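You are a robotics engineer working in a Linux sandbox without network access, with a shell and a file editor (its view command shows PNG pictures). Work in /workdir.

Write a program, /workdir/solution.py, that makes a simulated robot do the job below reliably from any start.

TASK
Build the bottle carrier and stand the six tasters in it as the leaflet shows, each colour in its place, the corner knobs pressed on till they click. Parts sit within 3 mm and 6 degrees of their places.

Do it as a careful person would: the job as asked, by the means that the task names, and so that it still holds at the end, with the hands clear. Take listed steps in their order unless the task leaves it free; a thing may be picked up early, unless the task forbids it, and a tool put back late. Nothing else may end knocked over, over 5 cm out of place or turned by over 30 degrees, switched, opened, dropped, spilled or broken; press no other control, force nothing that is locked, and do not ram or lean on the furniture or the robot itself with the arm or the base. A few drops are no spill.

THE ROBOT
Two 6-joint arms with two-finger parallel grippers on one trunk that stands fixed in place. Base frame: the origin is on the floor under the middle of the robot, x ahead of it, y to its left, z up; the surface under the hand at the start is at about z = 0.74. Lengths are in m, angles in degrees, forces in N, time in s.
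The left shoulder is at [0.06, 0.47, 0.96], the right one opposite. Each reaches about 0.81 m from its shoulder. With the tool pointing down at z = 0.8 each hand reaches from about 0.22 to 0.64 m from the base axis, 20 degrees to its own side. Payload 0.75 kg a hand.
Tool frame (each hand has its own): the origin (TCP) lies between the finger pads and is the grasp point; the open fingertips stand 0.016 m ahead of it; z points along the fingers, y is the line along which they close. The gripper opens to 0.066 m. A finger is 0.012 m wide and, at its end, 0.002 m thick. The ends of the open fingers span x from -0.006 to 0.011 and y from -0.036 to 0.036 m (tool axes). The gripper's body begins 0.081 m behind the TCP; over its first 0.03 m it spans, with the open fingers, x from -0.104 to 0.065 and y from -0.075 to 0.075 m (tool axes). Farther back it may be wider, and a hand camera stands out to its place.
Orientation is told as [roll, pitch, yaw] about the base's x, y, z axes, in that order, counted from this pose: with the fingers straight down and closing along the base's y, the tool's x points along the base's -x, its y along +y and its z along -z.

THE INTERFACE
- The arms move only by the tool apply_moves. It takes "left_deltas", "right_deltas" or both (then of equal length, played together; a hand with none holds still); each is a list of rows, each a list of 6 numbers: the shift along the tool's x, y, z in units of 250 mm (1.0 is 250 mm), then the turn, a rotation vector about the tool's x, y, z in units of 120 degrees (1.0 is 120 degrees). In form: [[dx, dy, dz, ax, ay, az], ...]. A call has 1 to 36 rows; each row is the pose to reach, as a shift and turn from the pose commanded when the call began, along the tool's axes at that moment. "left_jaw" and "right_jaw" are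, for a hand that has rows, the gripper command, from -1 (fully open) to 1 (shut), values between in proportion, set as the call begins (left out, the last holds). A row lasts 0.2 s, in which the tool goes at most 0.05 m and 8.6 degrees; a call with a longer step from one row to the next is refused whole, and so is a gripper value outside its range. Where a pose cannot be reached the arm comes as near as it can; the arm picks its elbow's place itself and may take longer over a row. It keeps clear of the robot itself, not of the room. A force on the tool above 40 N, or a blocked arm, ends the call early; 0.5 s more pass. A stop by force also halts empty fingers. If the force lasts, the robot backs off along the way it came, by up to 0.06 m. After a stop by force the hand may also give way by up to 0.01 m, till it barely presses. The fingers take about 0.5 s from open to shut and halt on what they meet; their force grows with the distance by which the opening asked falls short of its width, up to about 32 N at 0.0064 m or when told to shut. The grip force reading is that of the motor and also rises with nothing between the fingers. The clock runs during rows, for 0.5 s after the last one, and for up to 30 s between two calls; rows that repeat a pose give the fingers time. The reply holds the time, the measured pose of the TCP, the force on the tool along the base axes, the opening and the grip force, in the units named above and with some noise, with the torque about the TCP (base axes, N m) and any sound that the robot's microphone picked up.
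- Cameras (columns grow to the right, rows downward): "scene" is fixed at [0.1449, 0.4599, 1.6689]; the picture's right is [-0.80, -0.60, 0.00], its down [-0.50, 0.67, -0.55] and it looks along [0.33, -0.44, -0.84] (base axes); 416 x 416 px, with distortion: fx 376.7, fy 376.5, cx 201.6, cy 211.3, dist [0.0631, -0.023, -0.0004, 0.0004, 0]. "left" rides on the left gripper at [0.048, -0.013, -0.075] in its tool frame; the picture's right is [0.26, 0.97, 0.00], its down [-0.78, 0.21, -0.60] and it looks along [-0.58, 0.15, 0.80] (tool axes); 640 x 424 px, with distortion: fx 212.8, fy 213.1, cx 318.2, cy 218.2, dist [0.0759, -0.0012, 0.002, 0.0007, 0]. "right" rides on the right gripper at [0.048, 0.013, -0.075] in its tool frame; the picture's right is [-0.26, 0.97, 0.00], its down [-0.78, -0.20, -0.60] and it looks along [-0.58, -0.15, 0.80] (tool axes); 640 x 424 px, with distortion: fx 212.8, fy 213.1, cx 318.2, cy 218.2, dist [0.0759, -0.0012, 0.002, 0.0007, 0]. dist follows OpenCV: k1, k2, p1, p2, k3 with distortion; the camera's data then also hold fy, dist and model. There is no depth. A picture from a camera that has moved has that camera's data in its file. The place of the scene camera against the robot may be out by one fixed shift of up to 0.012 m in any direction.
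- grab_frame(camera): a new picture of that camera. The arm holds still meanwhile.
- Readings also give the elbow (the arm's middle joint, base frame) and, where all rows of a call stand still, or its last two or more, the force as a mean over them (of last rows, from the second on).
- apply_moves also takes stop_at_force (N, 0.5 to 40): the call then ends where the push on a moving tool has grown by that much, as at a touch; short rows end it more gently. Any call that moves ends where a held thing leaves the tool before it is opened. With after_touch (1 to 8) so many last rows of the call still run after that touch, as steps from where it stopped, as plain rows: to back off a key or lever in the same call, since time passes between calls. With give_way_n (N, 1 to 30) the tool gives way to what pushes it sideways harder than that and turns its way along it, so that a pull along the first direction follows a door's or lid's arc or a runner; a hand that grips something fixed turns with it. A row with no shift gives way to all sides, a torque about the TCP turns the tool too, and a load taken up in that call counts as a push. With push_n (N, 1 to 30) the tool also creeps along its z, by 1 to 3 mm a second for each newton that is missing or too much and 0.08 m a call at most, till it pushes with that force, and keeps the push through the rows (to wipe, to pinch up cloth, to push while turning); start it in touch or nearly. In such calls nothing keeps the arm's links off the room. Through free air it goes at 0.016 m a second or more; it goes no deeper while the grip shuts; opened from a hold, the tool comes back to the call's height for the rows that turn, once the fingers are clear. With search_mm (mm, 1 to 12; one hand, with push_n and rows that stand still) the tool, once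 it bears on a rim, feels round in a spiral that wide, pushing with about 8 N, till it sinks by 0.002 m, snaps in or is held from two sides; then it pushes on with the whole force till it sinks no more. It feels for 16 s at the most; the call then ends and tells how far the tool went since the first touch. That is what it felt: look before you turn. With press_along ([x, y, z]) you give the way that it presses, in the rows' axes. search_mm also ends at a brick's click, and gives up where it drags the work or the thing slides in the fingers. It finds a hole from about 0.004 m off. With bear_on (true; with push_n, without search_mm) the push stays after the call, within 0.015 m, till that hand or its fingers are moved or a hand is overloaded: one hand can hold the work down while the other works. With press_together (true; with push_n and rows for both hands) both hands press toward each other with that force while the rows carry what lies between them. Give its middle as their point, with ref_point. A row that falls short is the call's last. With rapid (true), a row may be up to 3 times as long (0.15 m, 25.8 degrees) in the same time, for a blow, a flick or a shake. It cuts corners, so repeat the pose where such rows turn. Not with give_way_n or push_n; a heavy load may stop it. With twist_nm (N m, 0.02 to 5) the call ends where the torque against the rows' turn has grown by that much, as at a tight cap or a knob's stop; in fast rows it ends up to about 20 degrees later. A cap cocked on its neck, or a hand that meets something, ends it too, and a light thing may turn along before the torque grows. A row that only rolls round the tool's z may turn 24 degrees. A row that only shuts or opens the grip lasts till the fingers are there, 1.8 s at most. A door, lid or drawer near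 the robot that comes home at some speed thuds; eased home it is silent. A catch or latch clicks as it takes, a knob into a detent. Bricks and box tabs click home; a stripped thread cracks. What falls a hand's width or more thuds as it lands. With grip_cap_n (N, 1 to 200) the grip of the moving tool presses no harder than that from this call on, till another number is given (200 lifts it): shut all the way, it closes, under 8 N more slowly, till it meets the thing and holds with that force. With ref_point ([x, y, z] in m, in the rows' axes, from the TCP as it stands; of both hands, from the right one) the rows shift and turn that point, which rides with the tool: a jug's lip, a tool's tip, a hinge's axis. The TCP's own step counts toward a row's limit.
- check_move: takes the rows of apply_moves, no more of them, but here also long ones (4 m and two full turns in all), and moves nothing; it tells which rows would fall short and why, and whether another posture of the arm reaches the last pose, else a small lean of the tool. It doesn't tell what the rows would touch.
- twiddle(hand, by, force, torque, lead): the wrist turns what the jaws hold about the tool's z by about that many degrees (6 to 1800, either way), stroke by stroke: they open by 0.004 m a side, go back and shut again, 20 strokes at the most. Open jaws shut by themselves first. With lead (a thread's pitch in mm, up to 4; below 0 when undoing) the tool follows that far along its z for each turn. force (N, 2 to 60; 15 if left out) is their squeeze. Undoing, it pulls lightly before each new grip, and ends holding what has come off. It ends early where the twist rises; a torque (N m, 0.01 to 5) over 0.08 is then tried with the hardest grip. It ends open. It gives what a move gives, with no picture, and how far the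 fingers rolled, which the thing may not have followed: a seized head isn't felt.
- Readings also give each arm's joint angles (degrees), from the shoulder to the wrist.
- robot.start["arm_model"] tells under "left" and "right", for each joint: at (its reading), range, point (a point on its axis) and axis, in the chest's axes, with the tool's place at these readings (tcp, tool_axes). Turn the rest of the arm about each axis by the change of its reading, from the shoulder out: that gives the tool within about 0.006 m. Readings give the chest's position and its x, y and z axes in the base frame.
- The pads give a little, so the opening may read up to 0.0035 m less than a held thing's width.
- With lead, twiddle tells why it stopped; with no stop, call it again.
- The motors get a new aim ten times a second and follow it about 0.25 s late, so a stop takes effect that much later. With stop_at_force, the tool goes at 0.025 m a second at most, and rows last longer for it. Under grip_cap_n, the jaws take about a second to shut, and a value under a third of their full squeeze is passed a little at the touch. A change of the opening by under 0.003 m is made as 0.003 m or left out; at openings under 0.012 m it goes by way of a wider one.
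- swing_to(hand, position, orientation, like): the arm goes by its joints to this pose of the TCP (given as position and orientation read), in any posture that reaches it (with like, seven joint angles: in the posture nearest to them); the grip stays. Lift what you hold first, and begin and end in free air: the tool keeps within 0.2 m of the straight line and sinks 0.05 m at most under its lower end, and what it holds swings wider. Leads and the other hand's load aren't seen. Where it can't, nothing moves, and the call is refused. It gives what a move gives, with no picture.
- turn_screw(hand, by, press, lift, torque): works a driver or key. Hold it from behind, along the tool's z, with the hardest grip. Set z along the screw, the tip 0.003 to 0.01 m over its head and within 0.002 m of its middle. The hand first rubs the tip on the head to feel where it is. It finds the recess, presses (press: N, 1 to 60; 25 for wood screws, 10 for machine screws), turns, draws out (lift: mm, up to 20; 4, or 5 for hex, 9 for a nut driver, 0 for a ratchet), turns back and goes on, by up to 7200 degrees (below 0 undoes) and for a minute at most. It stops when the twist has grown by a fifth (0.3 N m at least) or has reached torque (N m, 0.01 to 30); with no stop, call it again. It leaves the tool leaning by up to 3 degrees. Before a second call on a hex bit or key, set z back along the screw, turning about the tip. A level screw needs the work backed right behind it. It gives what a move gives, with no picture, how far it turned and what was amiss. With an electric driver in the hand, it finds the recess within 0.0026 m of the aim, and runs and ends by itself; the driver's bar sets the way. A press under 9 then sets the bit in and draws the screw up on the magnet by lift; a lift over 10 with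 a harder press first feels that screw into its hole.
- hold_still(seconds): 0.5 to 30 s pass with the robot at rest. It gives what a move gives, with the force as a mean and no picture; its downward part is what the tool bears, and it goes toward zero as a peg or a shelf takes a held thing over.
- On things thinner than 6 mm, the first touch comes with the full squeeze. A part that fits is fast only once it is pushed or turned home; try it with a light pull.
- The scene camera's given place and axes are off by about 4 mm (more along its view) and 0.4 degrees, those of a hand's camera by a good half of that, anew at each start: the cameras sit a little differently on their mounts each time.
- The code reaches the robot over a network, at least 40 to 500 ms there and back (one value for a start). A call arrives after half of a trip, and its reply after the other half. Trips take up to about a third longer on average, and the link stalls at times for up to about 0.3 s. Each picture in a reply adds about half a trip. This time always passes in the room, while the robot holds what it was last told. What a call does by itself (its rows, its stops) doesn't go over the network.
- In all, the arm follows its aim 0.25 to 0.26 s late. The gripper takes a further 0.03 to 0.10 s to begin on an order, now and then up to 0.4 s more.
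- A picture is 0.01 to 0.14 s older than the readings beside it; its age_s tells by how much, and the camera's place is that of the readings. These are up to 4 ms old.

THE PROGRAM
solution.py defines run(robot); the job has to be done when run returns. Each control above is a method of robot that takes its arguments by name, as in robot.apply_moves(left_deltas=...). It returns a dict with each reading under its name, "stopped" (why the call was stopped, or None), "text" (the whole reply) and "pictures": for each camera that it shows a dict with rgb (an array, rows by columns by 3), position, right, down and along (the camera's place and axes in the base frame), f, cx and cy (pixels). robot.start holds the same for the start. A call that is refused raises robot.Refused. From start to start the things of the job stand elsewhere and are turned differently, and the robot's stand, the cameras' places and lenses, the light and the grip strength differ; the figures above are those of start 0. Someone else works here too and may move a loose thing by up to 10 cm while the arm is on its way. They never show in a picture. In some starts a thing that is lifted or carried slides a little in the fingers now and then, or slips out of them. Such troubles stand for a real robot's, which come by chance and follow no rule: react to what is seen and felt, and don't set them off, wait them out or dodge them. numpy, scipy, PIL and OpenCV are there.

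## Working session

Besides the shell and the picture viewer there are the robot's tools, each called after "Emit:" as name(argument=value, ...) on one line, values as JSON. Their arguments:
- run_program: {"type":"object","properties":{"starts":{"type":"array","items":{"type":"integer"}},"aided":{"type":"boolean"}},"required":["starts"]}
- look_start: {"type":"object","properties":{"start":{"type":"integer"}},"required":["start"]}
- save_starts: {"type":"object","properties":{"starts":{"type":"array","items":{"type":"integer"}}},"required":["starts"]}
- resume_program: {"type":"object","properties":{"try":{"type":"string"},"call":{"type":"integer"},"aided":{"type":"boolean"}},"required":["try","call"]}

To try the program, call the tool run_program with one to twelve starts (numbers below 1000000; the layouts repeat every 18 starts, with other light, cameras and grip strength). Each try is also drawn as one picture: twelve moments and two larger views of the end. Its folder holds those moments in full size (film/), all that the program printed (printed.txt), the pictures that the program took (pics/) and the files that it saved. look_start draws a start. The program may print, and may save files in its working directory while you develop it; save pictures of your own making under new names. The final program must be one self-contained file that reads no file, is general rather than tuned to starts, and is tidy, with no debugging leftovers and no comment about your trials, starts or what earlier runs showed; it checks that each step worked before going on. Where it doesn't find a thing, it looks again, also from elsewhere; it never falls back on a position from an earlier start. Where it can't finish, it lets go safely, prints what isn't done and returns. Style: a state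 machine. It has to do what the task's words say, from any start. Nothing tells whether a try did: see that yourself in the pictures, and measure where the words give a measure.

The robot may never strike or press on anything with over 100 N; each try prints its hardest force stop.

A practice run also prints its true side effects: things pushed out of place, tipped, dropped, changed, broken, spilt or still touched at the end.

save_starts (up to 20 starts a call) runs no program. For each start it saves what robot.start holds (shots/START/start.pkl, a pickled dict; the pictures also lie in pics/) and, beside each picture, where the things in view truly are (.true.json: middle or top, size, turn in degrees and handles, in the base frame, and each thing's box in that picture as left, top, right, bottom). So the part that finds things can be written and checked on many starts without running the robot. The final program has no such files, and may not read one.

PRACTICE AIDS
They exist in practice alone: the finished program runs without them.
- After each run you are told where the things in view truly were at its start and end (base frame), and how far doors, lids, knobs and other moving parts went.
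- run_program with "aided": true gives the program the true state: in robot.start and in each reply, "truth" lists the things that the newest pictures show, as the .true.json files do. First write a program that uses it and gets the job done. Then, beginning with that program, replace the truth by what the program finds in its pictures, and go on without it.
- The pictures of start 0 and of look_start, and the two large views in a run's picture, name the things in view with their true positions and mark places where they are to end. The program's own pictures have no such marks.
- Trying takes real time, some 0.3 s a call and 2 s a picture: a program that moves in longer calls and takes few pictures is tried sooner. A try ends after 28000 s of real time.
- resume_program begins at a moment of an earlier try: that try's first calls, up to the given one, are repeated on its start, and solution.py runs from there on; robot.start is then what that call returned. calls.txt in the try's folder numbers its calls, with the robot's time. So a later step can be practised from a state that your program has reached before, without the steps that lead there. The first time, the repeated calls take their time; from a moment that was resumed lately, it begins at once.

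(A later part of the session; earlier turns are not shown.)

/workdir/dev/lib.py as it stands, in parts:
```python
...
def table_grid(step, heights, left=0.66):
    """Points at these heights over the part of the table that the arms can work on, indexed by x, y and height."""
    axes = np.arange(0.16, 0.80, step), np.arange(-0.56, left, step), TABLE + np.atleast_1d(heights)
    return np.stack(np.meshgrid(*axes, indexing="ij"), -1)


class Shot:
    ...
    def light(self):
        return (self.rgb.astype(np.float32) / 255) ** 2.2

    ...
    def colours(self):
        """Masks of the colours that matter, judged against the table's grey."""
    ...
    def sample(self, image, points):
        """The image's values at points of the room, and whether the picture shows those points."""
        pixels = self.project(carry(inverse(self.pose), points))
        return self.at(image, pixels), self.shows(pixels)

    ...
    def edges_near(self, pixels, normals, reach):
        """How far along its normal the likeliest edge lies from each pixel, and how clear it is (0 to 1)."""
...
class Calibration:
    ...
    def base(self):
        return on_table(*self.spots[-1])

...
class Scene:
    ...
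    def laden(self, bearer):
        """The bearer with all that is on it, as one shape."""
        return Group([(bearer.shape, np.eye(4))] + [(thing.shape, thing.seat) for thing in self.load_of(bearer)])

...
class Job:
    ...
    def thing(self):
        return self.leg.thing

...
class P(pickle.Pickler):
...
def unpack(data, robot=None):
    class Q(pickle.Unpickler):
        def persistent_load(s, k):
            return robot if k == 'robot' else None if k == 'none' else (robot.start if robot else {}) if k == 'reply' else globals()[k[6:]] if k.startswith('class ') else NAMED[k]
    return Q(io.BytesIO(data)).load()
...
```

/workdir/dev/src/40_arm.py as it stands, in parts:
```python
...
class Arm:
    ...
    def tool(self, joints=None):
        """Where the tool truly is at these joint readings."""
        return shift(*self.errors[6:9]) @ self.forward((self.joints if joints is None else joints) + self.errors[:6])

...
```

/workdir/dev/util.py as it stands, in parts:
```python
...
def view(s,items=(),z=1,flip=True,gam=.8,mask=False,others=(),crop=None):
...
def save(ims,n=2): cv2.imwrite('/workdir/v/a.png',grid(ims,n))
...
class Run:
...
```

```bash
cd /workdir; cat dev/src/70_planning.py; cat dev/hook.py dev/x_all.py dev/util.py dev/stat.py
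```

```text
# ---------------------------------------------------------------- what is where, and how to handle it

Grip = namedtuple("Grip", "hold width cost")
Hold = namedtuple("Hold", "cost tool")
Leg = namedtuple("Leg", "cost thing arm grip start end place")
Fitting = namedtuple("Fitting", "rim lift tolerance")
Place = namedtuple("Place", "step name x y z yaw")
DRAG_OPENING = 0.044
ELBOW_ROOM = Lathe([(100, -100, 0), (100, 100, 0)])
# What goes where on the base's floor (mm and degrees), by the steps of the leaflet.
PLACES = ([Place(2, "end board", x, 0, 30, 90) for x in (-80.7, 80.7)]
          + [Place(step, "slat", 0, y, z, 0) for step, z in ((3, 15), (4, 45)) for y in (54.2, -54.2)]
          + [Place(5, "long divider", 0, 0, 22, 0)]
          + [Place(6, "short divider", x, 0, 22, 90) for x in (-26.25, 26.25)]
          + [Place(7, "knob", x, y, 68.5, 0) for x in (-83.5, 83.5) for y in (57, -57)]
          + [Place(step, f"{colour} bottle", side * x, side * 26.25, 48, 0) for step, side in ((8, 1), (9, -1))
             for x, colour in ((-52.5, "red"), (0, "yellow"), (52.5, "green"))])


def seat_of(place):
    return shift(place.x * MM, place.y * MM, FLOOR + place.z * MM) @ turn(Z, place.yaw * DEG)


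class Thing:
    """Something on the table; seat is its pose on its bearer, the rack or the base, if it has one."""

    def __init__(self, name, pose, bearer=None):
        self.name, self.shape = name, SHAPES[name]
        self.bearer, self.seat, self.place = bearer, pose, None

    @property
    def pose(self):
        return self.bearer.pose @ self.seat if self.bearer else self.seat

    def put(self, pose, bearer=None, place=None):
        self.bearer, self.seat, self.place = bearer, inverse(bearer.pose) @ pose if bearer else pose, place


def fitting_of(shape):
    """At what height a thing meets its place, from how far above that it is aimed, and how well."""
    if shape is KNOB:
        return Fitting(POST_TOP + PEG.half[Z], 6 * MM, spread((0.5, 0.5, 99), (2, 2, 99)))
    if shape is BOTTLE:
        return Fitting(POST_TOP, 15 * MM, spread((1, 1, 99), (2, 2, 99)))
    return Fitting(POST_TOP, 14 * MM, spread((0.45, 0.5, 99), (1.5, 1, 0.5 * MM / shape.half[X] / DEG)))


def grip_at(x, z, tilt, width, cost):
    """The pads at this point of a thing, closing along its y; x, z and width in mm, tilt in degrees."""
    return Grip(shift(x * MM, 0, z * MM) @ turn(Y, tilt * DEG) @ DOWN @ inverse(PAD), width * MM, cost)


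def grips_of(shape):
    if shape is KNOB:
        return [grip_at(0, 1.5, tilt, 28, 0) for tilt in range(-120, 121, 8)]
    if shape is BOTTLE:
        return ([grip_at(0, 41.5, tilt, 26.6, 0) for tilt in range(-56, 57, 8)]
                + [grip_at(0, 4, side * tilt, 44, 0) for tilt in range(48, 130, 9) for side in (-1, 1)])
    # Long boards are held off their middle, so that the camera sees one end, clear of any slot and above the rack's blocks.
    nearest, depth = {SLAT: (27, 10), LONG_DIVIDER: (37, 13.5)}.get(shape, (1, 13.5))
    return [grip_at(-nearest - more, shape.half[Z] / MM - depth, tilt, 2 * shape.half[Y] / MM,
                    (tilt / 12) ** 2 + (more / 20) ** 2) for more in (0, 10, 18) for tilt in (0, -6, 6, -12, 12, -20, 20)]


def levelled(pose):
    """A round thing's pose, turned about its axis so that its y is level."""
    axis = pose[:3, 2]
    return frame(position=pose[:3, 3]) @ turn(Z, np.arctan2(axis[Y], axis[X])) @ turn(Y, np.arccos(min(axis[Z], 1)))


def stances(shape, pose, leaning):
    """Poses in which the thing may be taken to be when it is gripped, and what each costs.

    With leaning, a board may be pushed over a little in the rack, and a knob may be let go aslant to drop flat.
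    """
    if isinstance(shape, Boxes):
        leans = span(12 * DEG * leaning, 2 * DEG)
        poses = pose @ shift(z=-shape.half[Z]) @ turn(X, leans) @ shift(z=shape.half[Z])
        return np.vstack([poses, poses @ turn(Z, np.pi)]), np.tile((leans / (3 * DEG)) ** 2, 2)
    if upright(pose):
        leans = np.repeat(span(30 * DEG * leaning, 30 * DEG), 24)
        yaws = np.arange(len(leans)) * 15 * DEG
        rise = shape.half[X] * np.abs(np.sin(leans)) + shape.half[Z] * (np.cos(leans) - 1)
        return frame(position=pose[:3, 3]) @ shift(z=rise) @ turn(Z, yaws) @ turn(Y, leans), 3.0 * (leans != 0)
    angles = span(20 * DEG, 10 * DEG)
    return levelled(pose) @ turn(Z, np.r_[angles, angles + np.pi]), np.tile((angles / (10 * DEG)) ** 2, 2)


def opening_for(grip):
    return grip.width + 13 * MM


class Scene:
    """The things on the table, and the room they leave to the hands."""

    def __init__(self):
        self.base, self.rack, self.tray = self.things = [Thing(name, None) for name in ("base", "rack", "tray")]
        self.things += [Thing(name, seat, self.rack) for name, seat in RACKED]
        self.outline, self.failed = None, []

    def others(self, *but):
        return [(thing.shape, thing.pose) for thing in self.things if thing not in but]

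    def set_free(self, thing, pose):
        """The thing stands by itself near the pose, at the height at which it touches what is under it."""
        height = hover(thing.shape, pose, [(slab.shape, slab.pose) for slab in self.things[:3]])
        thing.put(shift(z=-height) @ pose if abs(height) < 8 * MM else pose)

    def load_of(self, bearer):
        return [thing for thing in self.things if thing.bearer is bearer]

    def laden(self, bearer):
        """The bearer with all that is on it, as one shape."""
        return Group([(bearer.shape, np.eye(4))] + [(thing.shape, thing.seat) for thing in self.load_of(bearer)])

    @property
    def loose(self):
        """The parts that are not in their places."""
        return [thing for thing in self.things[3:] if not thing.place]

    @property
    def vacant(self):
        return [place for place in PLACES if all(thing.place != place for thing in self.things)]

    def lacking(self, shape):
        """How many parts of this shape aren't known to be anywhere."""
        return sum(SHAPES[place.name] is shape for place in PLACES) - sum(thing.shape is shape for thing in self.things)

    @staticmethod
    def clearance(points, solids, most=0.03):
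        flat = points.reshape(-1, 3)
        nearest = np.full(len(flat), most)
        low = np.flatnonzero(flat[:, Z] < OVERHEAD)
        for shape, pose in solids:
            near = low[np.linalg.norm(flat[low] - pose[:3, 3], axis=1) < shape.radius + most]
            nearest[near] = np.minimum(nearest[near], shape.clearance(carry(inverse(pose), flat[near])))
        return nearest.reshape(points.shape[:-1])

    def room(self, points, solids, farthest):
        """How far the points keep from the solids, the table, the robot, the leaflet and the things beyond the rack."""
        height = points[..., Z] - TABLE
        leaflet = max(0.63, farthest + 0.015) + 0.55 * height - points[..., X]
        aside = self.rack.pose[:3, X] * np.sign(self.rack.pose[Y, X])
        beyond = np.maximum(height - 0.12, RACK.half[X] + 0.015 - (points - self.rack.pose[:3, 3]) @ aside)
        robot = points[..., X] - 0.17 + np.maximum(height - 0.27, 0)
        return np.minimum.reduce([self.clearance(points, solids), height, robot, leaflet, beyond]).min(-1)

    def holds(self, arm, thing, pose, grips, place, leaning):
        """For each grip, the best way to have the thing in it at the pose, with a straight way up out of its place."""
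        fitting = fitting_of(thing.shape)
        straight = fitting.rim + fitting.lift + thing.shape.half[Z] + TABLE - pose[Z, 3] if place else 0.015
        poses, costs = stances(thing.shape, pose, leaning)
        solids, farthest = self.others(thing), carry(pose, thing.shape.skin)[:, X].max()
        holds = []
        for grip in grips:
            tools = poses @ grip.hold
            leeway = np.minimum(arm.leeway(tools), arm.leeway(shift(z=straight) @ tools))
            able = np.flatnonzero((leeway > 0) & (tools[:, Z, Z] < -np.cos((42 if place else 93) * DEG)))
            if not len(able):
                holds.append(Hold(np.inf, None))
                continue
            hand = hand_points(opening_for(grip))
            lifted = arm.raised(tools[able], np.array([[0], [0.008], [0.022], [0.04], [0.07]]))
            room = self.room(carry(lifted, hand), solids, farthest)
            room[0] = np.minimum(room[0], self.clearance(carry(lifted[0], hand), [(thing.shape, pose)]).min(-1))
            tilt, tight = np.arccos(np.minimum(-tools[able, 2, 2], 1)), room[1:].min(0)
            cost = (costs[able] + (tilt / ((22 if place else 35) * DEG)) ** 2
                    + 3 * np.maximum(1 - leeway[able] / (10 * DEG), 0) ** 2
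                    + 4 * np.maximum(1 - tight / (9 * MM), 0) ** 2)
            for tool in self.failed:
                cost += 6 * (np.abs(gap(tool, tools[able]) / spread(15, 20)).max(1) < 1)
            cost[(room[0] < 0.5 * MM) | (tight < 1.5 * MM)] = np.inf
            holds.append(Hold(cost.min(), tools[able[cost.argmin()]]))
        return holds

    def floor(self, point):
        """The height of what a thing would stand on there, or None where it isn't safely level."""
        local = np.abs(carry(inverse(self.tray.pose), point[None])[0, :2])
        within = (TRAY.half[:2] - local).min()
        if within > 0.03:
            return TABLE + TRAY.half[Z]
        return TABLE if within < -0.03 and inside(self.outline, point) > 0.04 else None

    def rests(self, thing, near=(0.35, -0.05), keep_off=()):
        """Poses, well apart and near a point, in which a round thing can be set down with room about it."""
        shape, solids = thing.shape, self.others(thing, self.tray) + list(keep_off)
        grid = table_grid(0.015, 0.025, 0.3).reshape(-1, 3)
        room = np.minimum(self.clearance(grid, solids, 0.08), 0.65 - grid[:, X])
        merit = np.where(room > 0.035, room - 0.15 * np.linalg.norm(grid[:, :2] - near, axis=1), -np.inf)
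        spots = []
        for point in grid[np.argsort(-merit)[:np.isfinite(merit).sum() * isinstance(shape, Lathe)]]:
            if all(np.linalg.norm(point[:2] - spot[:2]) > 0.05 for spot in spots) and self.floor(point):
                spots.append(np.r_[point[:2], self.floor(point)])
        poses = [frame(position=spot + shape.half[Z] * UP) for spot in spots[:16]]
        if shape is BOTTLE and not upright(thing.pose):
            for spot, yaw in product(spots[:5], np.arange(8) * 45 * DEG):
                pose = frame(position=spot + shape.half[X] * UP) @ turn(Z, yaw) @ turn(Y, np.pi / 2)
                points = carry(pose, shape.skin)
                if (self.clearance(points, solids).min() > 0.015 and points[:, X].max() < 0.63
                        and self.floor(spot - 0.02 * pose[:3, Z]) == spot[Z]
                        and self.clearance(points + MM * UP, [(TRAY, self.tray.pose)]).min() > 0):
                    poses.append(pose)
        return poses

    def route(self, arms, thing, goals, rests=(), held=None):
        """The first leg of the cheapest way to one of the goals, through rests if need be; None if there is none.

        Each goal is a pose with the place that it fills, if any; held is the grip in which the first arm has the thing.
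        """
        grips = [held] * bool(held) + grips_of(thing.shape)
        stops = [(pose, None) for pose in (thing.pose, *rests)] + goals
        leaning = [thing.bearer is self.rack] + [thing.shape is KNOB and not place for _, place in stops[1:]]
        holds = [[self.holds(arm, thing, pose, grips, place, lean) for arm in arms]
                 for (pose, place), lean in zip(stops, leaning)]
        costs = np.array([[[hold.cost for hold in row] for row in rows] for rows in holds])
        if held:
            costs[0], costs[0, 0, 0], holds[0][0][0] = np.inf, 0, Hold(0, arms[0].tool())
        legs = costs[:, None] + costs[None] + [grip.cost for grip in grips] + 2.5
        if thing.shape is BOTTLE:
            lying = np.array([not upright(pose) for pose, _ in stops])
            by_cap = np.array([grip.width < 0.03 for grip in grips])
            legs += 8 * (lying[:, None] | lying)[:, :, None, None] * by_cap
        to_go = np.where(np.arange(len(stops)) > len(rests), 0, np.inf)
        for _ in range(2):
            to_go = np.minimum(to_go, (legs.min((2, 3)) + to_go).min(1))
        totals = legs[0, 1:] + to_go[1:, None, None]
        if np.isinf(totals.min(initial=np.inf)):
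            return None
        end, arm, grip = np.unravel_index(totals.argmin(), totals.shape)
        start, finish = (holds[i][arm][grip].tool @ inverse(grips[grip].hold) for i in (0, end + 1))
        return Leg(totals.min(), thing, arms[arm], grips[grip], start, finish, stops[end + 1][1])

    def way_aside(self, arms, things, keep_off):
        """A leg that takes the first of the things that can be moved away from the given solids."""
        for thing in things:
            leg = self.route(arms, thing, [(pose, None) for pose in self.rests(thing, (0.45, -0.4), keep_off)])
            if leg:
                return leg
        return None

    def goals_for(self, thing):
        """Where the thing may go in the leaflet's present step."""
        return [(self.base.pose @ seat_of(place), place) for place in self.vacant
                if place.step == self.vacant[0].step and place.name == thing.name]

    def next_leg(self, arms):
        """The easiest move toward a place of the leaflet's present step, or one that makes room for such a move."""
        wanted = [thing for thing in self.loose if self.goals_for(thing)]
        for staged, most in ((False, 6), (True, np.inf)):
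            legs = [self.route(arms, thing, self.goals_for(thing), self.rests(thing) if staged else ())
                    for thing in wanted]
            legs = [leg for leg in legs if leg and leg.cost < most]
            if legs:
                return min(legs, key=lambda leg: leg.cost)
        for thing in wanted:
            near = [other for other in self.loose if other is not thing and distance(other.pose, thing.pose) < 0.13]
            leg = self.way_aside(arms, sorted(near, key=lambda other: distance(other.pose, thing.pose)),
                                 [(ELBOW_ROOM, frame(position=other.pose[:3, 3])) for other in wanted])
            if leg:
                return leg
        raise Trouble(f"there is no way to bring a {self.vacant[0].name} to its place")

    def base_path(self, left, right):
        """Poses along which to draw the base to where both arms can work on it, and the things in its way."""
        here = np.array([*self.base.pose[:2, 3], heading(self.base.pose)])
        goals = np.array([here, *product(np.arange(0.3, 0.56, 0.01), np.arange(-0.1, 0.3, 0.01),
                                         here[2] + span(90 * DEG, 7.5 * DEG))])
        poses = on_table(*goals.T)[:, None]
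        hands = poses @ shift(*np.array([(-80.7, 0), (80.7, 0), (0, -54.2), (0, 54.2)]).T * MM, 0.136) @ DOWN
        posts = (poses @ POSTS)[..., :3, 3]
        way = np.linalg.norm((goals - here) * [1, 1, 0.15], axis=1)
        cost = (np.maximum(np.linalg.norm(left.stretch(hands), axis=-1).max(1) - REACH + 0.012, 0) / 0.003
                + np.maximum(np.linalg.norm(posts - right.shoulder, axis=-1).max(1) - 0.6, 0) / 0.025
                + np.maximum(0.022 - inside(self.outline, posts).min(1), 0) / 0.001 + way / 0.15 + 1.5 * (way > 0))
        rim = BASE.skin[BASE.skin[:, Z] < 0.1 * MM][::2] + 5 * MM * UP
        slabs = [(RACK, self.rack.pose), (TRAY, self.tray.pose)]
        loose = [thing for thing in self.things if isinstance(thing.shape, Lathe) and not thing.bearer]
        least = min(0.004, self.clearance(carry(self.base.pose, rim), slabs).min() - MM)
        best = np.inf, self.base.pose[None], []
        for index in np.argsort(cost):
            if cost[index] > best[0]:
                break
            path = on_table(*np.linspace(here, goals[index], 13).T)
            points = carry(path, rim)
            fixed = self.clearance(points, slabs).min(-1)
            total = cost[index] + max(0.012 - fixed[-1], 0) / 0.002
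            if fixed.min() > least and total < best[0]:
                rooms = [self.clearance(points + 0.01 * UP, [(thing.shape, thing.pose)]).min(-1) for thing in loose]
                blocking = [thing for thing, room in zip(loose, rooms) if room[-1] < 0.028 or room.min() < 0.004]
                if total + 4 * len(blocking) < best[0]:
                    best = total + 4 * len(blocking), path if index else path[:1], blocking
        return best[1:]

    def drag_hold(self, arms, path):
        """The arm, and its tool's pose on the base, that are best for drawing the base along the path by a post."""
        grips = np.array([post @ turn(Z, quarter * np.pi / 2) @ grip_at(0, 58, tilt, 20, 0).hold
                          for post, quarter, tilt in product(POSTS, range(4), range(-40, 41, 10))])
        tools = path[:, None] @ grips
        tools = np.vstack([tools, shift(z=0.035) @ tools[[0, -1]]])
        room = self.room(carry(tools, hand_points(DRAG_OPENING)), self.others(self.base), 0.6).min(0)
        cost = (np.arccos(np.minimum(-grips[:, 2, 2], 1)) / (25 * DEG)) ** 2 + np.where(room < 4 * MM, np.inf, 0)
        leeway = np.array([arm.leeway(tools).min(0) for arm in arms])
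        cost = np.where(leeway > 0, cost + np.maximum(1 - leeway / (12 * DEG), 0) ** 2, np.inf)
        if np.isinf(cost.min()):
            raise Trouble("no hand can take the base by a post")
        arm, grip = np.unravel_index(cost.argmin(), cost.shape)
        return arms[arm], grips[grip]

import resource, pickle, time, traceback, base64, zlib, io, sys
np.set_printoptions(precision=2, suppress=True, linewidth=200)
LOG = {'shots': [], 'marks': [], 'fits': []}
U = np.array([1e3]*3+[57.296]*3)
NAMED = {k: v for k, v in globals().items() if isinstance(v, (Boxes, Lathe))}
_picture = Arm.picture
def picture(self):
    s = _picture(self); s.number = len(LOG['shots'])
    LOG['shots'].append((self.side, s.joints, s.opening, self.errors.copy(), self.reply['t']))
    return s
Arm.picture = picture
class Counted:
    def __init__(s, robot, n): s.robot, s.n, s.start, s.Refused = robot, n, robot.start, robot.Refused
    def __getattr__(s, name):
        f = getattr(s.robot, name)
        def g(**k):
            s.n += 1; r = f(**k)
            if name == 'grab_frame': LOG.setdefault('truth', []).append(r.get('truth'))
            return r
        return g
class P(pickle.Pickler):
    def persistent_id(s, o):
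        if isinstance(o, Counted): return 'robot'
        if isinstance(o, Shot): return 'none'
        if isinstance(o, dict) and 'pictures' in o: return 'reply'
        if isinstance(o, type) and globals().get(o.__name__) is o: return 'class ' + o.__name__
        for k, v in NAMED.items():
            if v is o: return k
def pack(o):
    b = io.BytesIO(); P(b).dump(o); return b.getvalue()
def unpack(data, robot=None):
    class Q(pickle.Unpickler):
        def persistent_load(s, k):
            return robot if k == 'robot' else None if k == 'none' else (robot.start if robot else {}) if k == 'reply' else globals()[k[6:]] if k.startswith('class ') else NAMED[k]
    return Q(io.BytesIO(data)).load()
def dump(job=None):
    if job is not None:
        LOG['errors'] = {a.side: a.errors for a in job.arms}; LOG['spots'] = job.calibration.spots
    pickle.dump(LOG, open('log.pkl', 'wb'))
def say(*a): LOG.setdefault('said', []).append(' '.join(map(str, a)))
def traced(name, keep):
    f = globals()[name]
    def g(*a, **k):
        r = f(*a, **k); keep(r, *a, **k); return r
    globals()[name] = g
CHECKPOINT = None
def drive(robot, until=lambda job, state: False, on_trouble=None):
    if CHECKPOINT:
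        data = zlib.decompress(base64.b64decode(CHECKPOINT)); R = Counted(robot, 0)
        job, name, R.n = unpack(data, R); state = getattr(job, name)
        for a in job.arms: a.__dict__.setdefault('lag_error', np.zeros(6))
    else:
        R = Counted(robot, 0); job = Job(R); state = job.start
    try:
        while state and not until(job, state.__name__):
            LOG['marks'].append((R.n, state.__name__, len(LOG['shots']), pack((job, state.__name__, R.n))))
            say(f'[{R.n} {state.__name__} {job.thing.name + " " + job.arm.side[0] if job.leg else ""} pic{len(LOG["shots"])}]'); LOG.setdefault('cpu', []).append((state.__name__, time.process_time(), resource.getrusage(0).ru_maxrss // 1024, time.time()))
            def traced_state(state=state):
                try: return state()
                except Trouble as e: say('TROUBLE', state.__name__, e); raise
                except Exception: say('ERROR', traceback.format_exc()[-700:]); raise
            traced_state.__name__ = state.__name__
            was = state.__name__; state = job.step(traced_state)
            if was == 'finish': break
        if state: LOG['marks'].append((R.n, state.__name__, len(LOG['shots']), pack((job, state.__name__, R.n))))
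    except Exception:
        say(traceback.format_exc()); print(traceback.format_exc()[-500:])
    dump(job); open('said.txt', 'w').write('\n'.join(LOG.get('said', [])) + '\n')
    return job
def watch(name):
    f = getattr(Job, name)
    def g(job, *a):
        b0, h0, t0 = job.scene.base.pose, job.in_hand, (job.thing.pose if job.leg else None)
        try: r = f(job, *a)
        except Trouble as e: raise
        d = gap(b0, job.scene.base.pose) if name == 'find_carrier' else gap(h0, job.in_hand) if name == 'find_in_hand' else gap(t0, job.thing.pose)
        say(' ', name, f'pic{len(LOG["shots"])-1} {r.score:.2f} {r.count}', (d * U).round(1)); return r
    setattr(Job, name, g)
for n in ('find_again',): watch(n)
def keep(name):
    f = getattr(Job, name)
    def g(job, *a):
        r = f(job, *a); LOG[name] = float(r.score); return r
    setattr(Job, name, g)
keep('find_carrier'); keep('find_in_hand')
_observe = Job.observe
def observe(job, *m):
    b0, h0 = job.scene.base.pose, job.in_hand
    r = _observe(job, *m); a = job.leg.arm
    e = gap(job.scene.base.pose @ job.goal @ shift(z=-job.thing.shape.half[Z]), a.tool() @ job.foot) * U
    LOG.setdefault('obs', {})[len(LOG['shots']) - 1] = pack(job)
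    say(f'  pic{len(LOG["shots"])-1} n{a.robot.n}', e.round(1), f"B{LOG['find_carrier']:.2f}", (gap(b0, job.scene.base.pose) * U)[[0, 1, 5]].round(1), f"H{LOG['find_in_hand']:.2f}", (gap(h0, job.in_hand) * U)[[0, 2, 4]].round(1) if r else '', 'F', a.reply[a.side + '_wrist_force'][2], true_of(job) if LOG['truth'][-1] else '')
    return r
Job.observe = observe

def true_of(job):
    T = LOG['truth'][-1]; T = T['things'] if isinstance(T, dict) else T
    p = (job.leg.arm.tool() @ job.in_hand if job.in_hand is not None else job.thing.pose)[:3, 3]
    t = min(T, key=lambda t: np.linalg.norm(p - t['centre']))
    return f"T dz{(t['centre'][2]-p[2])*1e3:.0f} t{t['tilt']}" if np.linalg.norm(p - t['centre']) < .02 else ''
def save_said(job): dump(job); open('said.txt', 'w').write('\n'.join(LOG.get('said', [])) + '\n')

_listen = Arm.listen
def listen(a, r):
    for l in r.get('text', '').splitlines():
        if l.startswith('heard'): say('  SOUND', l)
    return _listen(a, r)
Arm.listen = listen
_press = Arm.press
def press(a, q, f, p):
    _press(a, q, f, p); say('  press', -f[2], a.reply[a.side + '_wrist_force'], ((a.tool() @ p - a.tool(q) @ p)[:3, 3] * 1e3).round(1))
Arm.press = press
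def run(robot):
    drive(robot, lambda job, state: job.troubles > 5)
import sys,pickle,glob,json,time; sys.path.insert(0,'/workdir/dev')
from lib import *; from plot import *
np.set_printoptions(precision=2,suppress=True,linewidth=200)
U=np.array([1e3]*3+[57.296]*3)
class Fake:
    def __init__(s,r): s.start=r
    def grab_frame(s,camera): return {'pictures':{camera:s.pic}}
def arms(st=0):
    f=Fake(pickle.load(open(f'/workdir/shots/{st}/start.pkl','rb'))); return {h:Arm(f,h) for h in('left','right')}
def shot(arm,r,pic):
    arm.note(r); arm.robot.pic=pic; return arm.picture()
def view(s,items=(),z=1,flip=True,gam=.8,mask=False,others=(),crop=None):
    im=np.ascontiguousarray(s.rgb[...,::-1]); im=(255*(im/255.)**gam).astype(np.uint8)
    if mask: im[~s.free]=im[~s.free]//2+np.array([0,0,90],np.uint8)
    im=cv2.resize(im,None,fx=z,fy=z,interpolation=cv2.INTER_CUBIC); P=[]
    for k,(shape,pose) in enumerate(items):
        px=s.contour(shape,pose,[o for o in others if o[1] is not pose])[1]; P.append(px)
        for p in px: cv2.circle(im,tuple(np.round(((p+.5)*z-.5)*16).astype(int)),12,[(255,0,0),(255,0,255),(0,160,0),(255,200,0)][k%4],-1,cv2.LINE_AA,4)
    if crop is not None:
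        P=np.vstack(P); c=(P.min(0)+P.max(0))/2*z if len(P) else (320*z,212*z); im=cv2.getRectSubPix(im,crop,tuple(map(float,c)))
    return np.ascontiguousarray(im[::-1,::-1]) if flip else im
def save(ims,n=2): cv2.imwrite('/workdir/v/a.png',grid(ims,n))
CAL0={'left':np.r_[np.radians([-0.64,0.17,-0.11,2.21,0.64,-2.31]),np.array([-.76,-1.06,-.45,-1.17,-1.05,-3.96])/1e3,0,0,0],'right':np.r_[np.radians([.29,.11,-.25,-.68,-1.47,.84]),np.array([-5.2,-.3,-1.4,0,.4,2.1])/1e3,0,0,0]}
def classes(s):
    im=np.zeros(s.rgb.shape,np.uint8)+40
    for n,c in dict(table=(200,200,200),dark=(255,0,0),base=(0,110,220),red=(0,0,255),yellow=(0,255,255),green=(0,200,0)).items(): im[s.colours[n]]=c
    im[~s.free]=0
    return np.ascontiguousarray(im[::-1,::-1])
def rundir(n,st=None):
    ds=sorted(glob.glob('/workdir/runs/*'))
    if n in(None,'-'): n=int(ds[-1].split('/')[-1][:3])
    return [d for d in ds if int(d.split('/')[-1][:3])==int(n) and (st is None or d.endswith(f'start{st}'))][0]
class Run:
    def __init__(s,n=None,st=None,final=True):
        s.d=rundir(n,st); s.log=pickle.load(open(s.d+'/log.pkl','rb')); s.arms=arms(0); s.final=final
        s.files=[f for f in sorted(glob.glob(s.d+'/pics/*.png'),key=lambda f:int(f.split('/')[-1].split('_')[0])) if '/000_' not in f and 'scene' not in f][-len(s.log['shots']):]
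        for h,e in s.log.get('errors',{}).items(): s.arms[h].errors=e
    def __len__(s): return len(s.log['shots'])
    def __getitem__(s,i):
        h,q,w,e,t=s.log['shots'][i]; f=s.files[i]; p=json.load(open(f[:-3]+'json')); p['rgb']=np.ascontiguousarray(cv2.imread(f)[...,::-1]); a=s.arms[h]
        if not s.final: a=copy(a); a.errors=e
        a.opening=w; sh=Shot(a,p,q); sh.number=i; return sh
    def of(s,h): return [s[i] for i in range(len(s)) if s.log['shots'][i][0]==h]
def truth(st):
    o={}
    for f in glob.glob(f'/workdir/shots/{st%18}/pics/*.true.json'):
        for t in json.load(open(f))['things']: o[(t['name'],tuple(t['centre']))]=t
    return list(o.values())
def raw(f,arm):
    p=json.load(open(f[:-3]+'json')); p['rgb']=np.ascontiguousarray(cv2.imread(f)[...,::-1])
    R=Rotation.from_matrix(np.transpose([p['right'],p['down'],p['along']])).as_matrix()
    return Shot(arm,p,arm.backward(frame(R,p['position'])@inverse(arm.seat)))
SURV={st:(15 if st==5 else 16 if st<10 else 17) for st in range(18)}
def world(st):
    W=pickle.load(open(f'/workdir/dev/w{st}.pkl','rb')); A=arms(0)
    for h in A: A[h].errors=W['errors'][h]
    S=Scene(); S.outline=W['outline']; S.base.put(W['base']); S.rack.put(W['rack']); S.tray.put(W['tray'])
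    S.things+=[Thing(c+' bottle',p) for c,p in W['bottles']]+[Thing('knob',p) for p in W['knobs']]
    return S,A['left'],A['right']
def topview(S,extra=(),k=900):
    im=np.full((int(.6*k),int(1.05*k),3),255,np.uint8); f=lambda p:np.c_[(.56-p[:,1])*k,(.8-p[:,0])*k].astype(np.int32)
    cv2.polylines(im,[f(S.outline)],True,(150,150,150))
    C=dict(red=(0,0,255),yellow=(0,200,255),green=(0,170,0),knob=(0,0,0),base=(0,100,200))
    for t in S.things: cv2.polylines(im,[cv2.convexHull(f(carry(t.pose,t.shape.skin)))],True,C.get(t.name.split()[0],(160,120,60)))
    for sh,p in extra: cv2.polylines(im,[cv2.convexHull(f(carry(p,sh.skin)))],True,(255,0,255))
    return im
def job_at(R,call=None,state=None):
    m=[m for m in R.log['marks'] if (call is None or m[0]==call) and (state is None or m[1]==state)][-1]
    return unpack(m[3])[0]
import sys,pickle,glob,collections,re
for d in sorted(glob.glob('/workdir/runs/%03d_*'%int(sys.argv[1]))):
    try: L=pickle.load(open(d+'/log.pkl','rb'))
    except Exception: print(d,'no log'); continue
    c=L['cpu']; T=collections.Counter()
    for a,b in zip(c,c[1:]): T[a[0]]+=b[1]-a[1]
    n=collections.Counter(m[1] for m in L['marks']); S=L['said']
    print(d[14:],'cpu %.0f wall %.0f mem %d'%(c[-1][1],c[-1][3]-c[0][3],c[-1][2]),'picks',n['pick'],'retries',n['inspect']-n['bring'],'snaps',sum('snap' in s for s in S),'thuds',sum('thud' in s for s in S),'last',L['marks'][-1][1],'' if len(sys.argv)<3 else {k:round(v) for k,v in T.most_common(7)})
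    last=''
    for s in S:
        if s.startswith('['): last=s
        if s.startswith(('TROUBLE','ERROR')) or 'SOUND' in s and 'snap' not in s: print('   ',last,s[:110].replace('\n','|'))
```

```bash
cd /workdir; export OMP_NUM_THREADS=1; python dev/stat.py 33 1; cat dev/said.sh; ls runs | tail -8; ls runs/033_start21; df -h /workdir | tail -1
```

```text
033_start18 cpu 160 wall 852 mem 420 picks 22 retries 0 snaps 4 thuds 0 last finish {'choose': 49, 'take_stock': 24, 'calibrate': 21, 'place_base': 18, 'dip': 13, 'lower': 8, 'aim': 8}
    [233 pick slat l pic79] TROUBLE pick the fingers missed the slat
    [678 pick green bottle r pic205] TROUBLE pick the right arm didn't get there: stopped in row 5 (right hand): the held thing left the tool; the 
033_start21 cpu 387 wall 1328 mem 469 picks 18 retries 10 snaps 4 thuds 0 last recover {'place_base': 125, 'choose': 86, 'calibrate': 47, 'reroute': 24, 'take_stock': 22, 'inspect': 19, 'dip': 19}
    [750 press knob r pic228] TROUBLE press the right arm didn't get there: it fell short
    [872 dip yellow bottle l pic267] TROUBLE dip the base isn't where it was
    [885 dip yellow bottle l pic272] TROUBLE dip the base isn't where it was
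    [898 dip yellow bottle l pic277] TROUBLE dip the base isn't where it was
    [912 dip yellow bottle l pic282] TROUBLE dip the base isn't where it was
    [924 dip yellow bottle l pic287] TROUBLE dip the base isn't where it was
033_start27 cpu 241 wall 1010 mem 436 picks 22 retries 0 snaps 4 thuds 0 last finish {'choose': 97, 'calibrate': 46, 'take_stock': 23, 'place_base': 21, 'dip': 13, 'lower': 9, 'aim': 8}
    [64 place_base  pic29] TROUBLE place_base the base isn't where it was
    [587 press knob r pic180] TROUBLE press the right arm didn't get there: it fell short
033_start28 cpu 378 wall 1443 mem 441 picks 25 retries 12 snaps 4 thuds 0 last finish {'choose': 251, 'take_stock': 27, 'calibrate': 20, 'place_base': 16, 'dip': 13, 'lower': 13, 'aim': 11}
    [527 pick knob r pic153] TROUBLE pick the fingers missed the knob
    [634 set_down knob r pic185] TROUBLE set_down the knob isn't where it was
    [864 press knob r pic246] TROUBLE press the right arm didn't get there: it fell short
#!/bin/sh
# said.sh [run-glob]
cd /workdir; cat $(ls -d runs/${1:-*}* | tail -1)/said.txt | tr -s ' ' | sed 's/\[ /[/g; s/ \]/]/g; s/-0\. /0 /g; s/\. / /g; s/\.\]/]/g' | cut -c1-140
031_start7
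031_start8
031_start9
032_start0
033_start18
033_start21
033_start27
033_start28
calls.txt
film
film.png
log.pkl
pics
printed.txt
said.txt
solution.py
/dev/vda        252G  4.0G   78G   5% /
```

```bash
cd /workdir; dev/said.sh 033_start21 | awk '/\[7[0-9][0-9] |\[8[0-9][0-9] |\[9[0-9][0-9] /{f=1} f' | tail -n +6 | head -120
```

```text
 find_again pic219 0.82 182 [-0.3 -0.1 0.4 -0.1 -0.1 0]
[719 set_down knob r pic220]
 find_again pic221 1.00 69 [2.4 0.6 -0.4 -0.7 1.1 -0]
[726 choose knob r pic222]
[726 pick knob r pic222]
 find_again pic222 0.86 81 [-0.2 -1 1.1 -0.3 -0.6 -0]
 find_again pic223 0.84 161 [0.3 0.5 -0.9 -0.2 0.3 0]
[735 bring knob r pic224]
[736 inspect knob r pic224]
 pic224 n737 [-0.4 0.2 21.7 0.4 0.4 0.5] B0.70 [-0.3 -0.2 0.1] H0.90 F -0.4 
[737 aim knob r pic225]
 pic225 n745 [0.8 0.3 13.6 0.3 -0.4 0] B0.65 [0 0 0] H0.88 F -1.5 
[745 dip knob r pic226]
 pic226 n747 [-0.1 0 2.2 0.2 0.5 0.3] B0.58 [0.8 -0.4 -0.1] H0.74 F -0.8 
[747 lower knob r pic227]
 pic227 n749 [0.8 0 1.4 -0.3 1.2 -0.5] B0.58 [0.1 0.5 0.1] H0.76 F 1.7 
[750 press knob r pic228]
 press 10.0 [1.3, 2.9, 12.8] [0.3 -0.7 -0.7]
TROUBLE press the right arm didn't get there: it fell short
[759 recover knob r pic229]
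 SOUND heard: snap
[767 survey knob r pic229]
[804 take_stock knob r pic246]
[809 choose knob r pic248]
[809 pick green bottle r pic248]
 find_again pic248 0.84 219 [-0.9 -0.6 2.1 0.4 -0.4 -0]
 find_again pic249 0.83 447 [0.2 0 -0.3 0.5 -0.1 -0]
[820 bring green bottle r pic250]
[822 inspect green bottle r pic250]
 pic250 n823 [4.8 0.1 80.3 0.7 -3.5 -0.1] B0.83 [0.3 0.4 0.1] H0.81 [1.3 1.4 -3.2] F -1.5 T dz-2 t0
[823 aim green bottle r pic251]
 pic251 n827 [-0.9 -2 68.7 -0.7 0.2 -0.2] B0.83 [-0.4 0.1 0] H0.82 F -4.6 T dz-3 t5
[827 dip green bottle r pic252]
 pic252 n829 [0.7 0.2 55.5 0.6 -0.6 -0.3] B0.88 [0.1 0.2 0] H0.82 F -3.8 T dz-4 t4
 pic253 n831 [1.4 -1 34.2 0.1 -0.2 0.1] B0.84 [0.4 -0.1 -0] H0.79 F -2.2 T dz-3 t4
[831 lower green bottle r pic254]
 pic254 n834 [-1.5 -0.4 2.6 -0.5 0.2 -0.1] B0.80 [0 -0.1 -0] H0.73 F 1.1 T dz-2 t2
 pic255 n836 [0 1.4 6.8 0.2 -0.1 -0.1] B0.81 [0 0 -0] H0.54 F -2.9 T dz-1 t1
 pic256 n839 [-1.7 -1.7 2.6 -0.6 0.4 0] B0.79 [-0.1 0.1 -0] H0.56 F 1.0 T dz-1 t2
 pic257 n841 [0.9 1.3 6.6 0.1 -0.2 -0.1] B0.82 [-0.1 0 0] H0.58 F -2.3 T dz-2 t1
 pic258 n844 [-0.3 -1 1.9 -0.1 -0.7 0] B0.79 [0.2 0.1 0] H0.64 F 5.4 T dz-2 t1
 pic259 n846 [0.9 0.9 4.3 0.3 -0.1 0.1] B0.80 [-0.4 -0.1 0] H0.76 F -2.4 T dz-1 t1
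 pic260 n849 [-0.7 -1.4 1.6 -0.3 0.2 -0] B0.80 [0.1 0.1 -0] H0.46 F 4.3 T dz-1 t1
[850 check green bottle r pic261]
 find_again pic262 0.63 347 [-0.1 -2.5 0.5 -1.7 0.7 0]
[856 choose green bottle r pic263]
[856 pick yellow bottle l pic263]
 find_again pic263 0.74 243 [-1.1 0.1 2.3 0.3 -0.8 -0]
 find_again pic264 0.66 490 [0 -0.1 -0.6 0.3 -0.1 -0]
[868 bring yellow bottle l pic265]
[869 inspect yellow bottle l pic265]
 pic265 n870 [-0.8 -1.2 82.1 -0.6 0.1 -0.3] B0.57 [-0.2 -0.6 0.1] H0.57 F -2.0 T dz-1 t1
[870 aim yellow bottle l pic266]
 pic266 n872 [0.8 -3.6 73.7 -1.2 -0.8 -0.1] B0.57 [0.2 0.2 0] H0.59 F -3.2 T dz-1 t1
[872 dip yellow bottle l pic267]
 pic267 n874 [-1.9 0.6 51.8 0.7 0.1 -0.1] B0.56 [0.1 -0.4 0] H0.53 F -0.9 T dz-1 t2
TROUBLE dip the base isn't where it was
[876 recover yellow bottle l pic269]
[877 reroute yellow bottle l pic269]
[880 bring yellow bottle l pic270]
[881 inspect yellow bottle l pic270]
 pic270 n882 [-0.1 -0.2 85.2 -0.2 -0.1 -0.2] B0.59 [0.3 0.2 0] H0.57 F -2.1 T dz-1 t1
[882 aim yellow bottle l pic271]
 pic271 n885 [2.7 -3.5 74.1 -1.4 -0.8 0.2] B0.58 [0 0.2 0.1] H0.59 F -0.9 T dz-2 t2
[885 dip yellow bottle l pic272]
 pic272 n887 [-1.4 3.6 52 0.9 0.6 0.2] B0.53 [0.1 -0.4 -0] H0.57 F -1.8 T dz-1 t2
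TROUBLE dip the base isn't where it was
[889 recover yellow bottle l pic274]
[890 reroute yellow bottle l pic274]
[893 bring yellow bottle l pic275]
[894 inspect yellow bottle l pic275]
 pic275 n895 [0.8 -1.6 83.1 -0.4 -0.1 -0] B0.61 [0.1 -0.1 -0] H0.62 F -1.1 T dz-2 t1
[895 aim yellow bottle l pic276]
 pic276 n898 [1.8 -2 73.8 -1 -0.7 0.1] B0.59 [0.3 0.1 0] H0.66 F -3.3 T dz-1 t1
[898 dip yellow bottle l pic277]
 pic277 n900 [-1.5 2.4 52.2 1.1 0.7 0.1] B0.55 [-0.2 -0.1 -0] H0.57 F -3.1 T dz-1 t2
TROUBLE dip the base isn't where it was
[902 recover yellow bottle l pic279]
[903 reroute yellow bottle l pic279]
[906 bring yellow bottle l pic280]
[907 inspect yellow bottle l pic280]
 pic280 n908 [-0.3 1.1 85.9 0 0.2 0.1] B0.60 [0.1 -0.1 0] H0.66 F -2.4 T dz-1 t1
[908 aim yellow bottle l pic281]
 pic281 n912 [2 -2.7 73 -1.1 -0.6 -0] B0.59 [0 -0.2 0] H0.58 F -3.1 T dz-2 t1
[912 dip yellow bottle l pic282]
 pic282 n914 [-0.7 2.2 52.4 0.8 0.6 -0.1] B0.54 [0.2 0.1 0] H0.59 F -1.9 T dz-1 t2
TROUBLE dip the base isn't where it was
[916 recover yellow bottle l pic284]
[917 reroute yellow bottle l pic284]
[920 bring yellow bottle l pic285]
[921 inspect yellow bottle l pic285]
 pic285 n922 [1.5 -0.4 85.2 -0.2 -0.3 -0.1] B0.58 [0.4 0 0] H0.58 F -0.6 T dz-1 t1
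[922 aim yellow bottle l pic286]
 pic286 n924 [1.3 -2.9 73.2 -1.1 -0.5 -0] B0.58 [-0.2 0.2 0] H0.65 F -1.7 T dz-1 t2
[924 dip yellow bottle l pic287]
 pic287 n926 [-1.8 2.8 52.4 1 0.8 -0] B0.56 [-0.1 -0.3 0] H0.61 F -2.7 T dz-1 t2
TROUBLE dip the base isn't where it was
```

```bash
cd /workdir; export OMP_NUM_THREADS=1; cat > dev/a1.py <<'E'
from util import *
R=Run(33,21)
ims=[]
for i in (265,267,268):
    k=max(j for j in R.log['obs'] if j<=i); job=unpack(R.log['obs'][k]); s=R[i]; S=job.scene
    held=(job.thing.shape,s.tool@job.in_hand)
    ims.append(view(s,[],z=1)); ims.append(view(s,[(S.laden(S.base),S.base.pose),held],z=1,others=[held]))
save(ims,2)
E
python dev/a1.py
```

```text
(no output)
```

View /workdir/v/a.png

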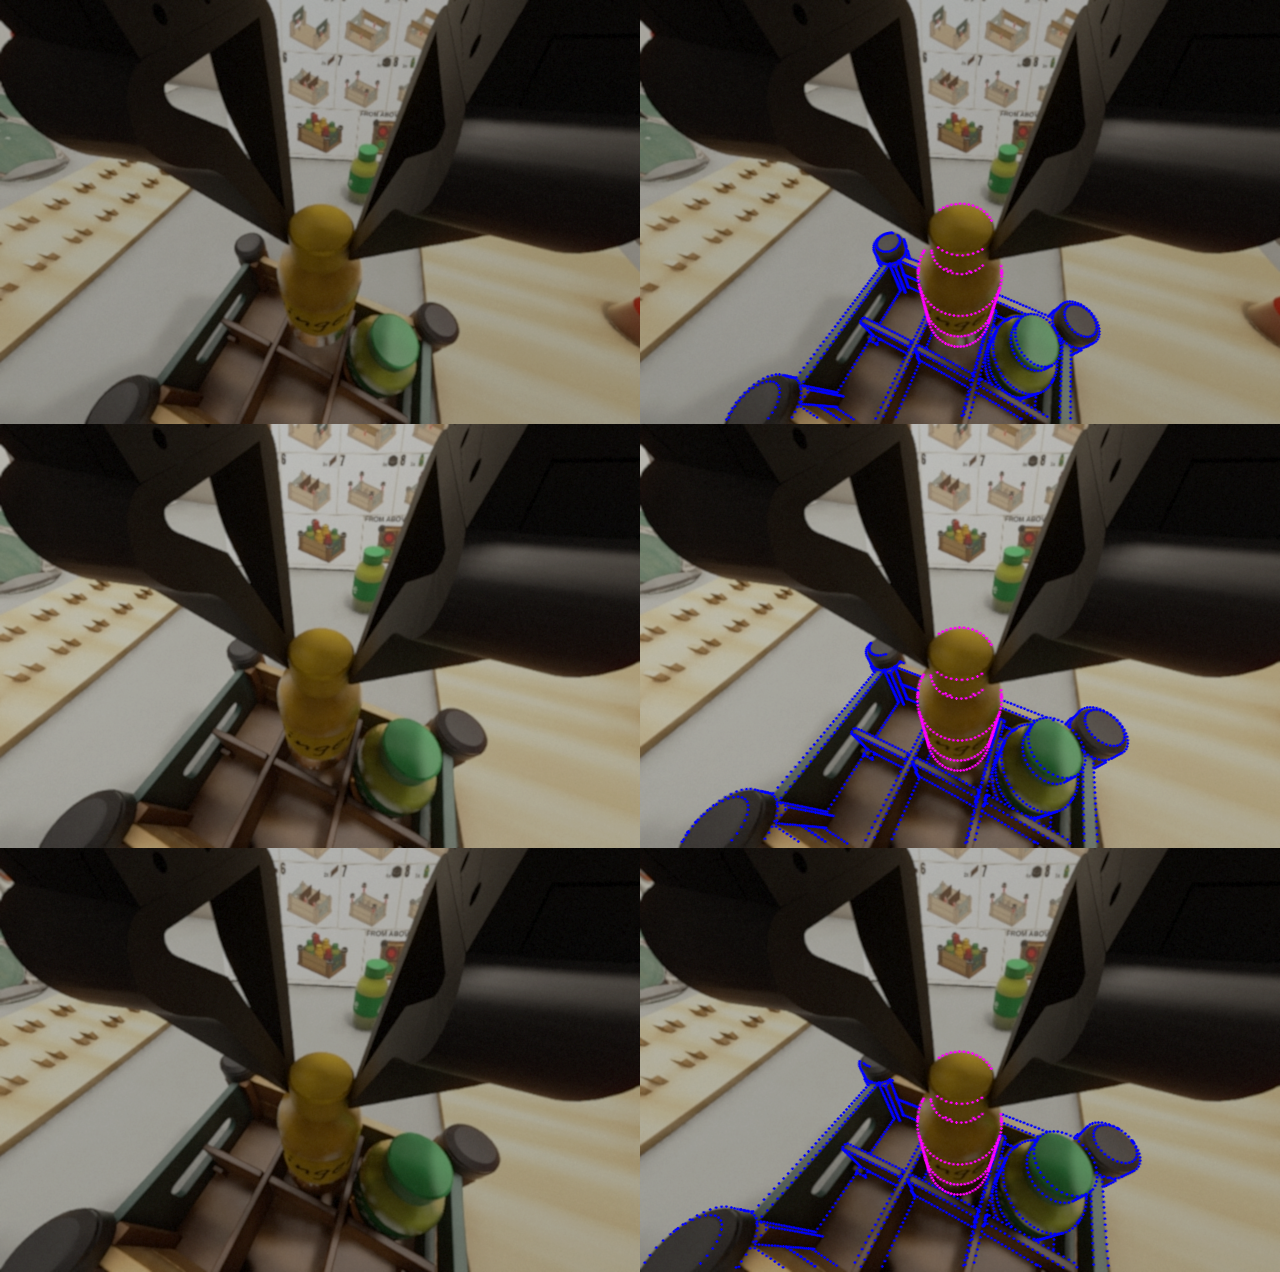

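```bash
cd /workdir; export OMP_NUM_THREADS=1; cat > dev/a2.py <<'E'
from util import *
import os
for d in sorted(glob.glob('/workdir/runs/01[567]_*')+glob.glob('/workdir/runs/033_*')):
    n=int(d.split('/')[-1][:3]); st=int(d.split('start')[-1])
    try: R=Run(n,st)
    except Exception as e: continue
    out=f'{n} {st:2d} '
    for h in ('left','right'):
        idx=[i for i in range(len(R)) if R.log['shots'][i][0]==h][:6]
        W=[];N=[];B=[];P=[]
        for i in idx:
            s=R[i]; rgb=cv2.GaussianBlur(s.rgb.astype(np.float32),(0,0),.7)+1
            seen,shown=s.sample(rgb,table_grid(.01,0)); grey=seen[shown&(seen.min(-1)>.8*seen.max(-1))&(seen.max(-1)>100)]
            W.append(np.median(grey) if len(grey)>40 else np.nan)
            P.append(np.percentile(s.rgb.mean(2)[s.free],90))
            m=ndimage.binary_erosion(s.colours['table']&s.free,iterations=8); px=np.argwhere(m)[::37,::-1].astype(float)
            if len(px)>10: N.append(np.median(s.edges_near(px,np.tile([1.,0],(len(px),1)),2)[1]))
            g=s.light.mean(2); a=np.hypot(*np.gradient(g)); b=np.hypot(*np.gradient(cv2.GaussianBlur(g,(0,0),2))); k=b>np.percentile(b,99)
            B.append(np.median(a[k]/b[k]))
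        out+=f'| {h[0]} white {np.nanmin(W):.0f}-{np.nanmax(W):.0f} p90 {min(P):.0f}-{max(P):.0f} noise {np.mean(N):.2f} sharp {np.mean(B):.2f} '
    print(out)
E
python dev/a2.py 2>&1 | grep -v Warn
```

```text
15  5 | l white 182-201 p90 190-217 noise 0.16 sharp 2.00 | r white 192-224 p90 208-244 noise 0.32 sharp 2.10 
16  0 | l white 193-233 p90 229-254 noise 0.20 sharp 2.30 | r white 221-249 p90 235-250 noise 0.20 sharp 2.08 
16  1 | l white 190-213 p90 208-245 noise 0.14 sharp 2.17 | r white 170-195 p90 197-213 noise 0.13 sharp 2.07 
16  2 | l white 172-200 p90 189-228 noise 0.11 sharp 2.29 | r white 165-202 p90 182-236 noise 0.18 sharp 2.08 
16  3 | l white 190-234 p90 221-248 noise 0.26 sharp 2.12 | r white 204-255 p90 217-250 noise 0.11 sharp 1.97 
16  4 | l white 176-201 p90 193-216 noise 0.20 sharp 2.02 | r white 168-191 p90 180-213 noise 0.14 sharp 1.98 
16  6 | l white 169-211 p90 192-231 noise 0.26 sharp 1.92 | r white 202-253 p90 227-254 noise 0.28 sharp 2.23 
16  7 | l white 190-201 p90 197-233 noise 0.22 sharp 2.24 | r white 180-195 p90 193-213 noise 0.19 sharp 2.07 
16  8 | l white 200-214 p90 216-247 noise 0.11 sharp 2.64 | r white 208-246 p90 217-247 noise 0.28 sharp 1.88 
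16  9 | l white 201-225 p90 207-232 noise 0.27 sharp 2.54 | r white 203-247 p90 227-248 noise 0.23 sharp 1.94 
17 10 | l white 187-213 p90 203-226 noise 0.14 sharp 2.08 | r white 216-241 p90 228-248 noise 0.14 sharp 2.01 
17 11 | l white 185-206 p90 196-225 noise 0.29 sharp 2.02 | r white 168-189 p90 178-199 noise 0.11 sharp 1.99 
17 13 | l white 196-219 p90 220-251 noise 0.10 sharp 1.91 | r white 200-218 p90 209-221 noise 0.34 sharp 2.25 
17 14 | l white 177-230 p90 206-246 noise 0.20 sharp 2.39 | r white 193-231 p90 199-241 noise 0.16 sharp 2.15 
17 15 | l white 230-255 p90 236-255 noise 0.10 sharp 2.01 | r white 215-246 p90 235-254 noise 0.14 sharp 2.32 
17 16 | l white 192-211 p90 214-226 noise 0.13 sharp 1.86 | r white 181-213 p90 198-220 noise 0.11 sharp 1.85 
17 17 | l white 174-188 p90 189-220 noise 0.26 sharp 2.22 | r white 190-221 p90 208-226 noise 0.15 sharp 2.05 
33 18 | l white 176-199 p90 192-222 noise 0.13 sharp 2.19 | r white 196-216 p90 206-218 noise 0.14 sharp 2.17 
33 21 | l white 120-141 p90 130-159 noise 0.12 sharp 1.91 | r white 214-253 p90 218-252 noise 0.16 sharp 1.90 
33 27 | l white 196-229 p90 210-249 noise 0.14 sharp 2.33 | r white 222-255 p90 225-254 noise 0.19 sharp 2.07 
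33 28 | l white 176-217 p90 189-230 noise 0.13 sharp 2.53 | r white 179-208 p90 206-220 noise 0.13 sharp 2.08 
```

Emit:
save_starts(starts=[36,37,38,39,40,41,42,43,44,45,46,47,48,49,50,51,52,53,54,55])

```text
shots/36: start.pkl, pics/000_scene.true.json, pics/000_right.true.json, pics/000_left.true.json
shots/37: start.pkl, pics/000_scene.true.json, pics/000_right.true.json, pics/000_left.true.json
shots/38: start.pkl, pics/000_scene.true.json, pics/000_right.true.json, pics/000_left.true.json
shots/39: start.pkl, pics/000_scene.true.json, pics/000_right.true.json, pics/000_left.true.json
shots/40: start.pkl, pics/000_scene.true.json, pics/000_right.true.json, pics/000_left.true.json
shots/41: start.pkl, pics/000_scene.true.json, pics/000_right.true.json, pics/000_left.true.json
shots/42: start.pkl, pics/000_scene.true.json, pics/000_right.true.json, pics/000_left.true.json
shots/43: start.pkl, pics/000_scene.true.json, pics/000_right.true.json, pics/000_left.true.json
shots/44: start.pkl, pics/000_scene.true.json, pics/000_right.true.json, pics/000_left.true.json
shots/45: start.pkl, pics/000_scene.true.json, pics/000_right.true.json, pics/000_left.true.json
shots/46: start.pkl, pics/000_scene.true.json, pics/000_right.true.json, pics/000_left.true.json
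shots/47: start.pkl, pics/000_scene.true.json, pics/000_right.true.json, pics/000_left.true.json
shots/48: start.pkl, pics/000_scene.true.json, pics/000_right.true.json, pics/000_left.true.json
shots/49: start.pkl, pics/000_scene.true.json, pics/000_right.true.json, pics/000_left.true.json
shots/50: start.pkl, pics/000_scene.true.json, pics/000_right.true.json, pics/000_left.true.json
shots/51: start.pkl, pics/000_scene.true.json, pics/000_right.true.json, pics/000_left.true.json
shots/52: start.pkl, pics/000_scene.true.json, pics/000_right.true.json, pics/000_left.true.json
shots/53: start.pkl, pics/000_scene.true.json, pics/000_right.true.json, pics/000_left.true.json
shots/54: start.pkl, pics/000_scene.true.json, pics/000_right.true.json, pics/000_left.true.json
shots/55: start.pkl, pics/000_scene.true.json, pics/000_right.true.json, pics/000_left.true.json
```

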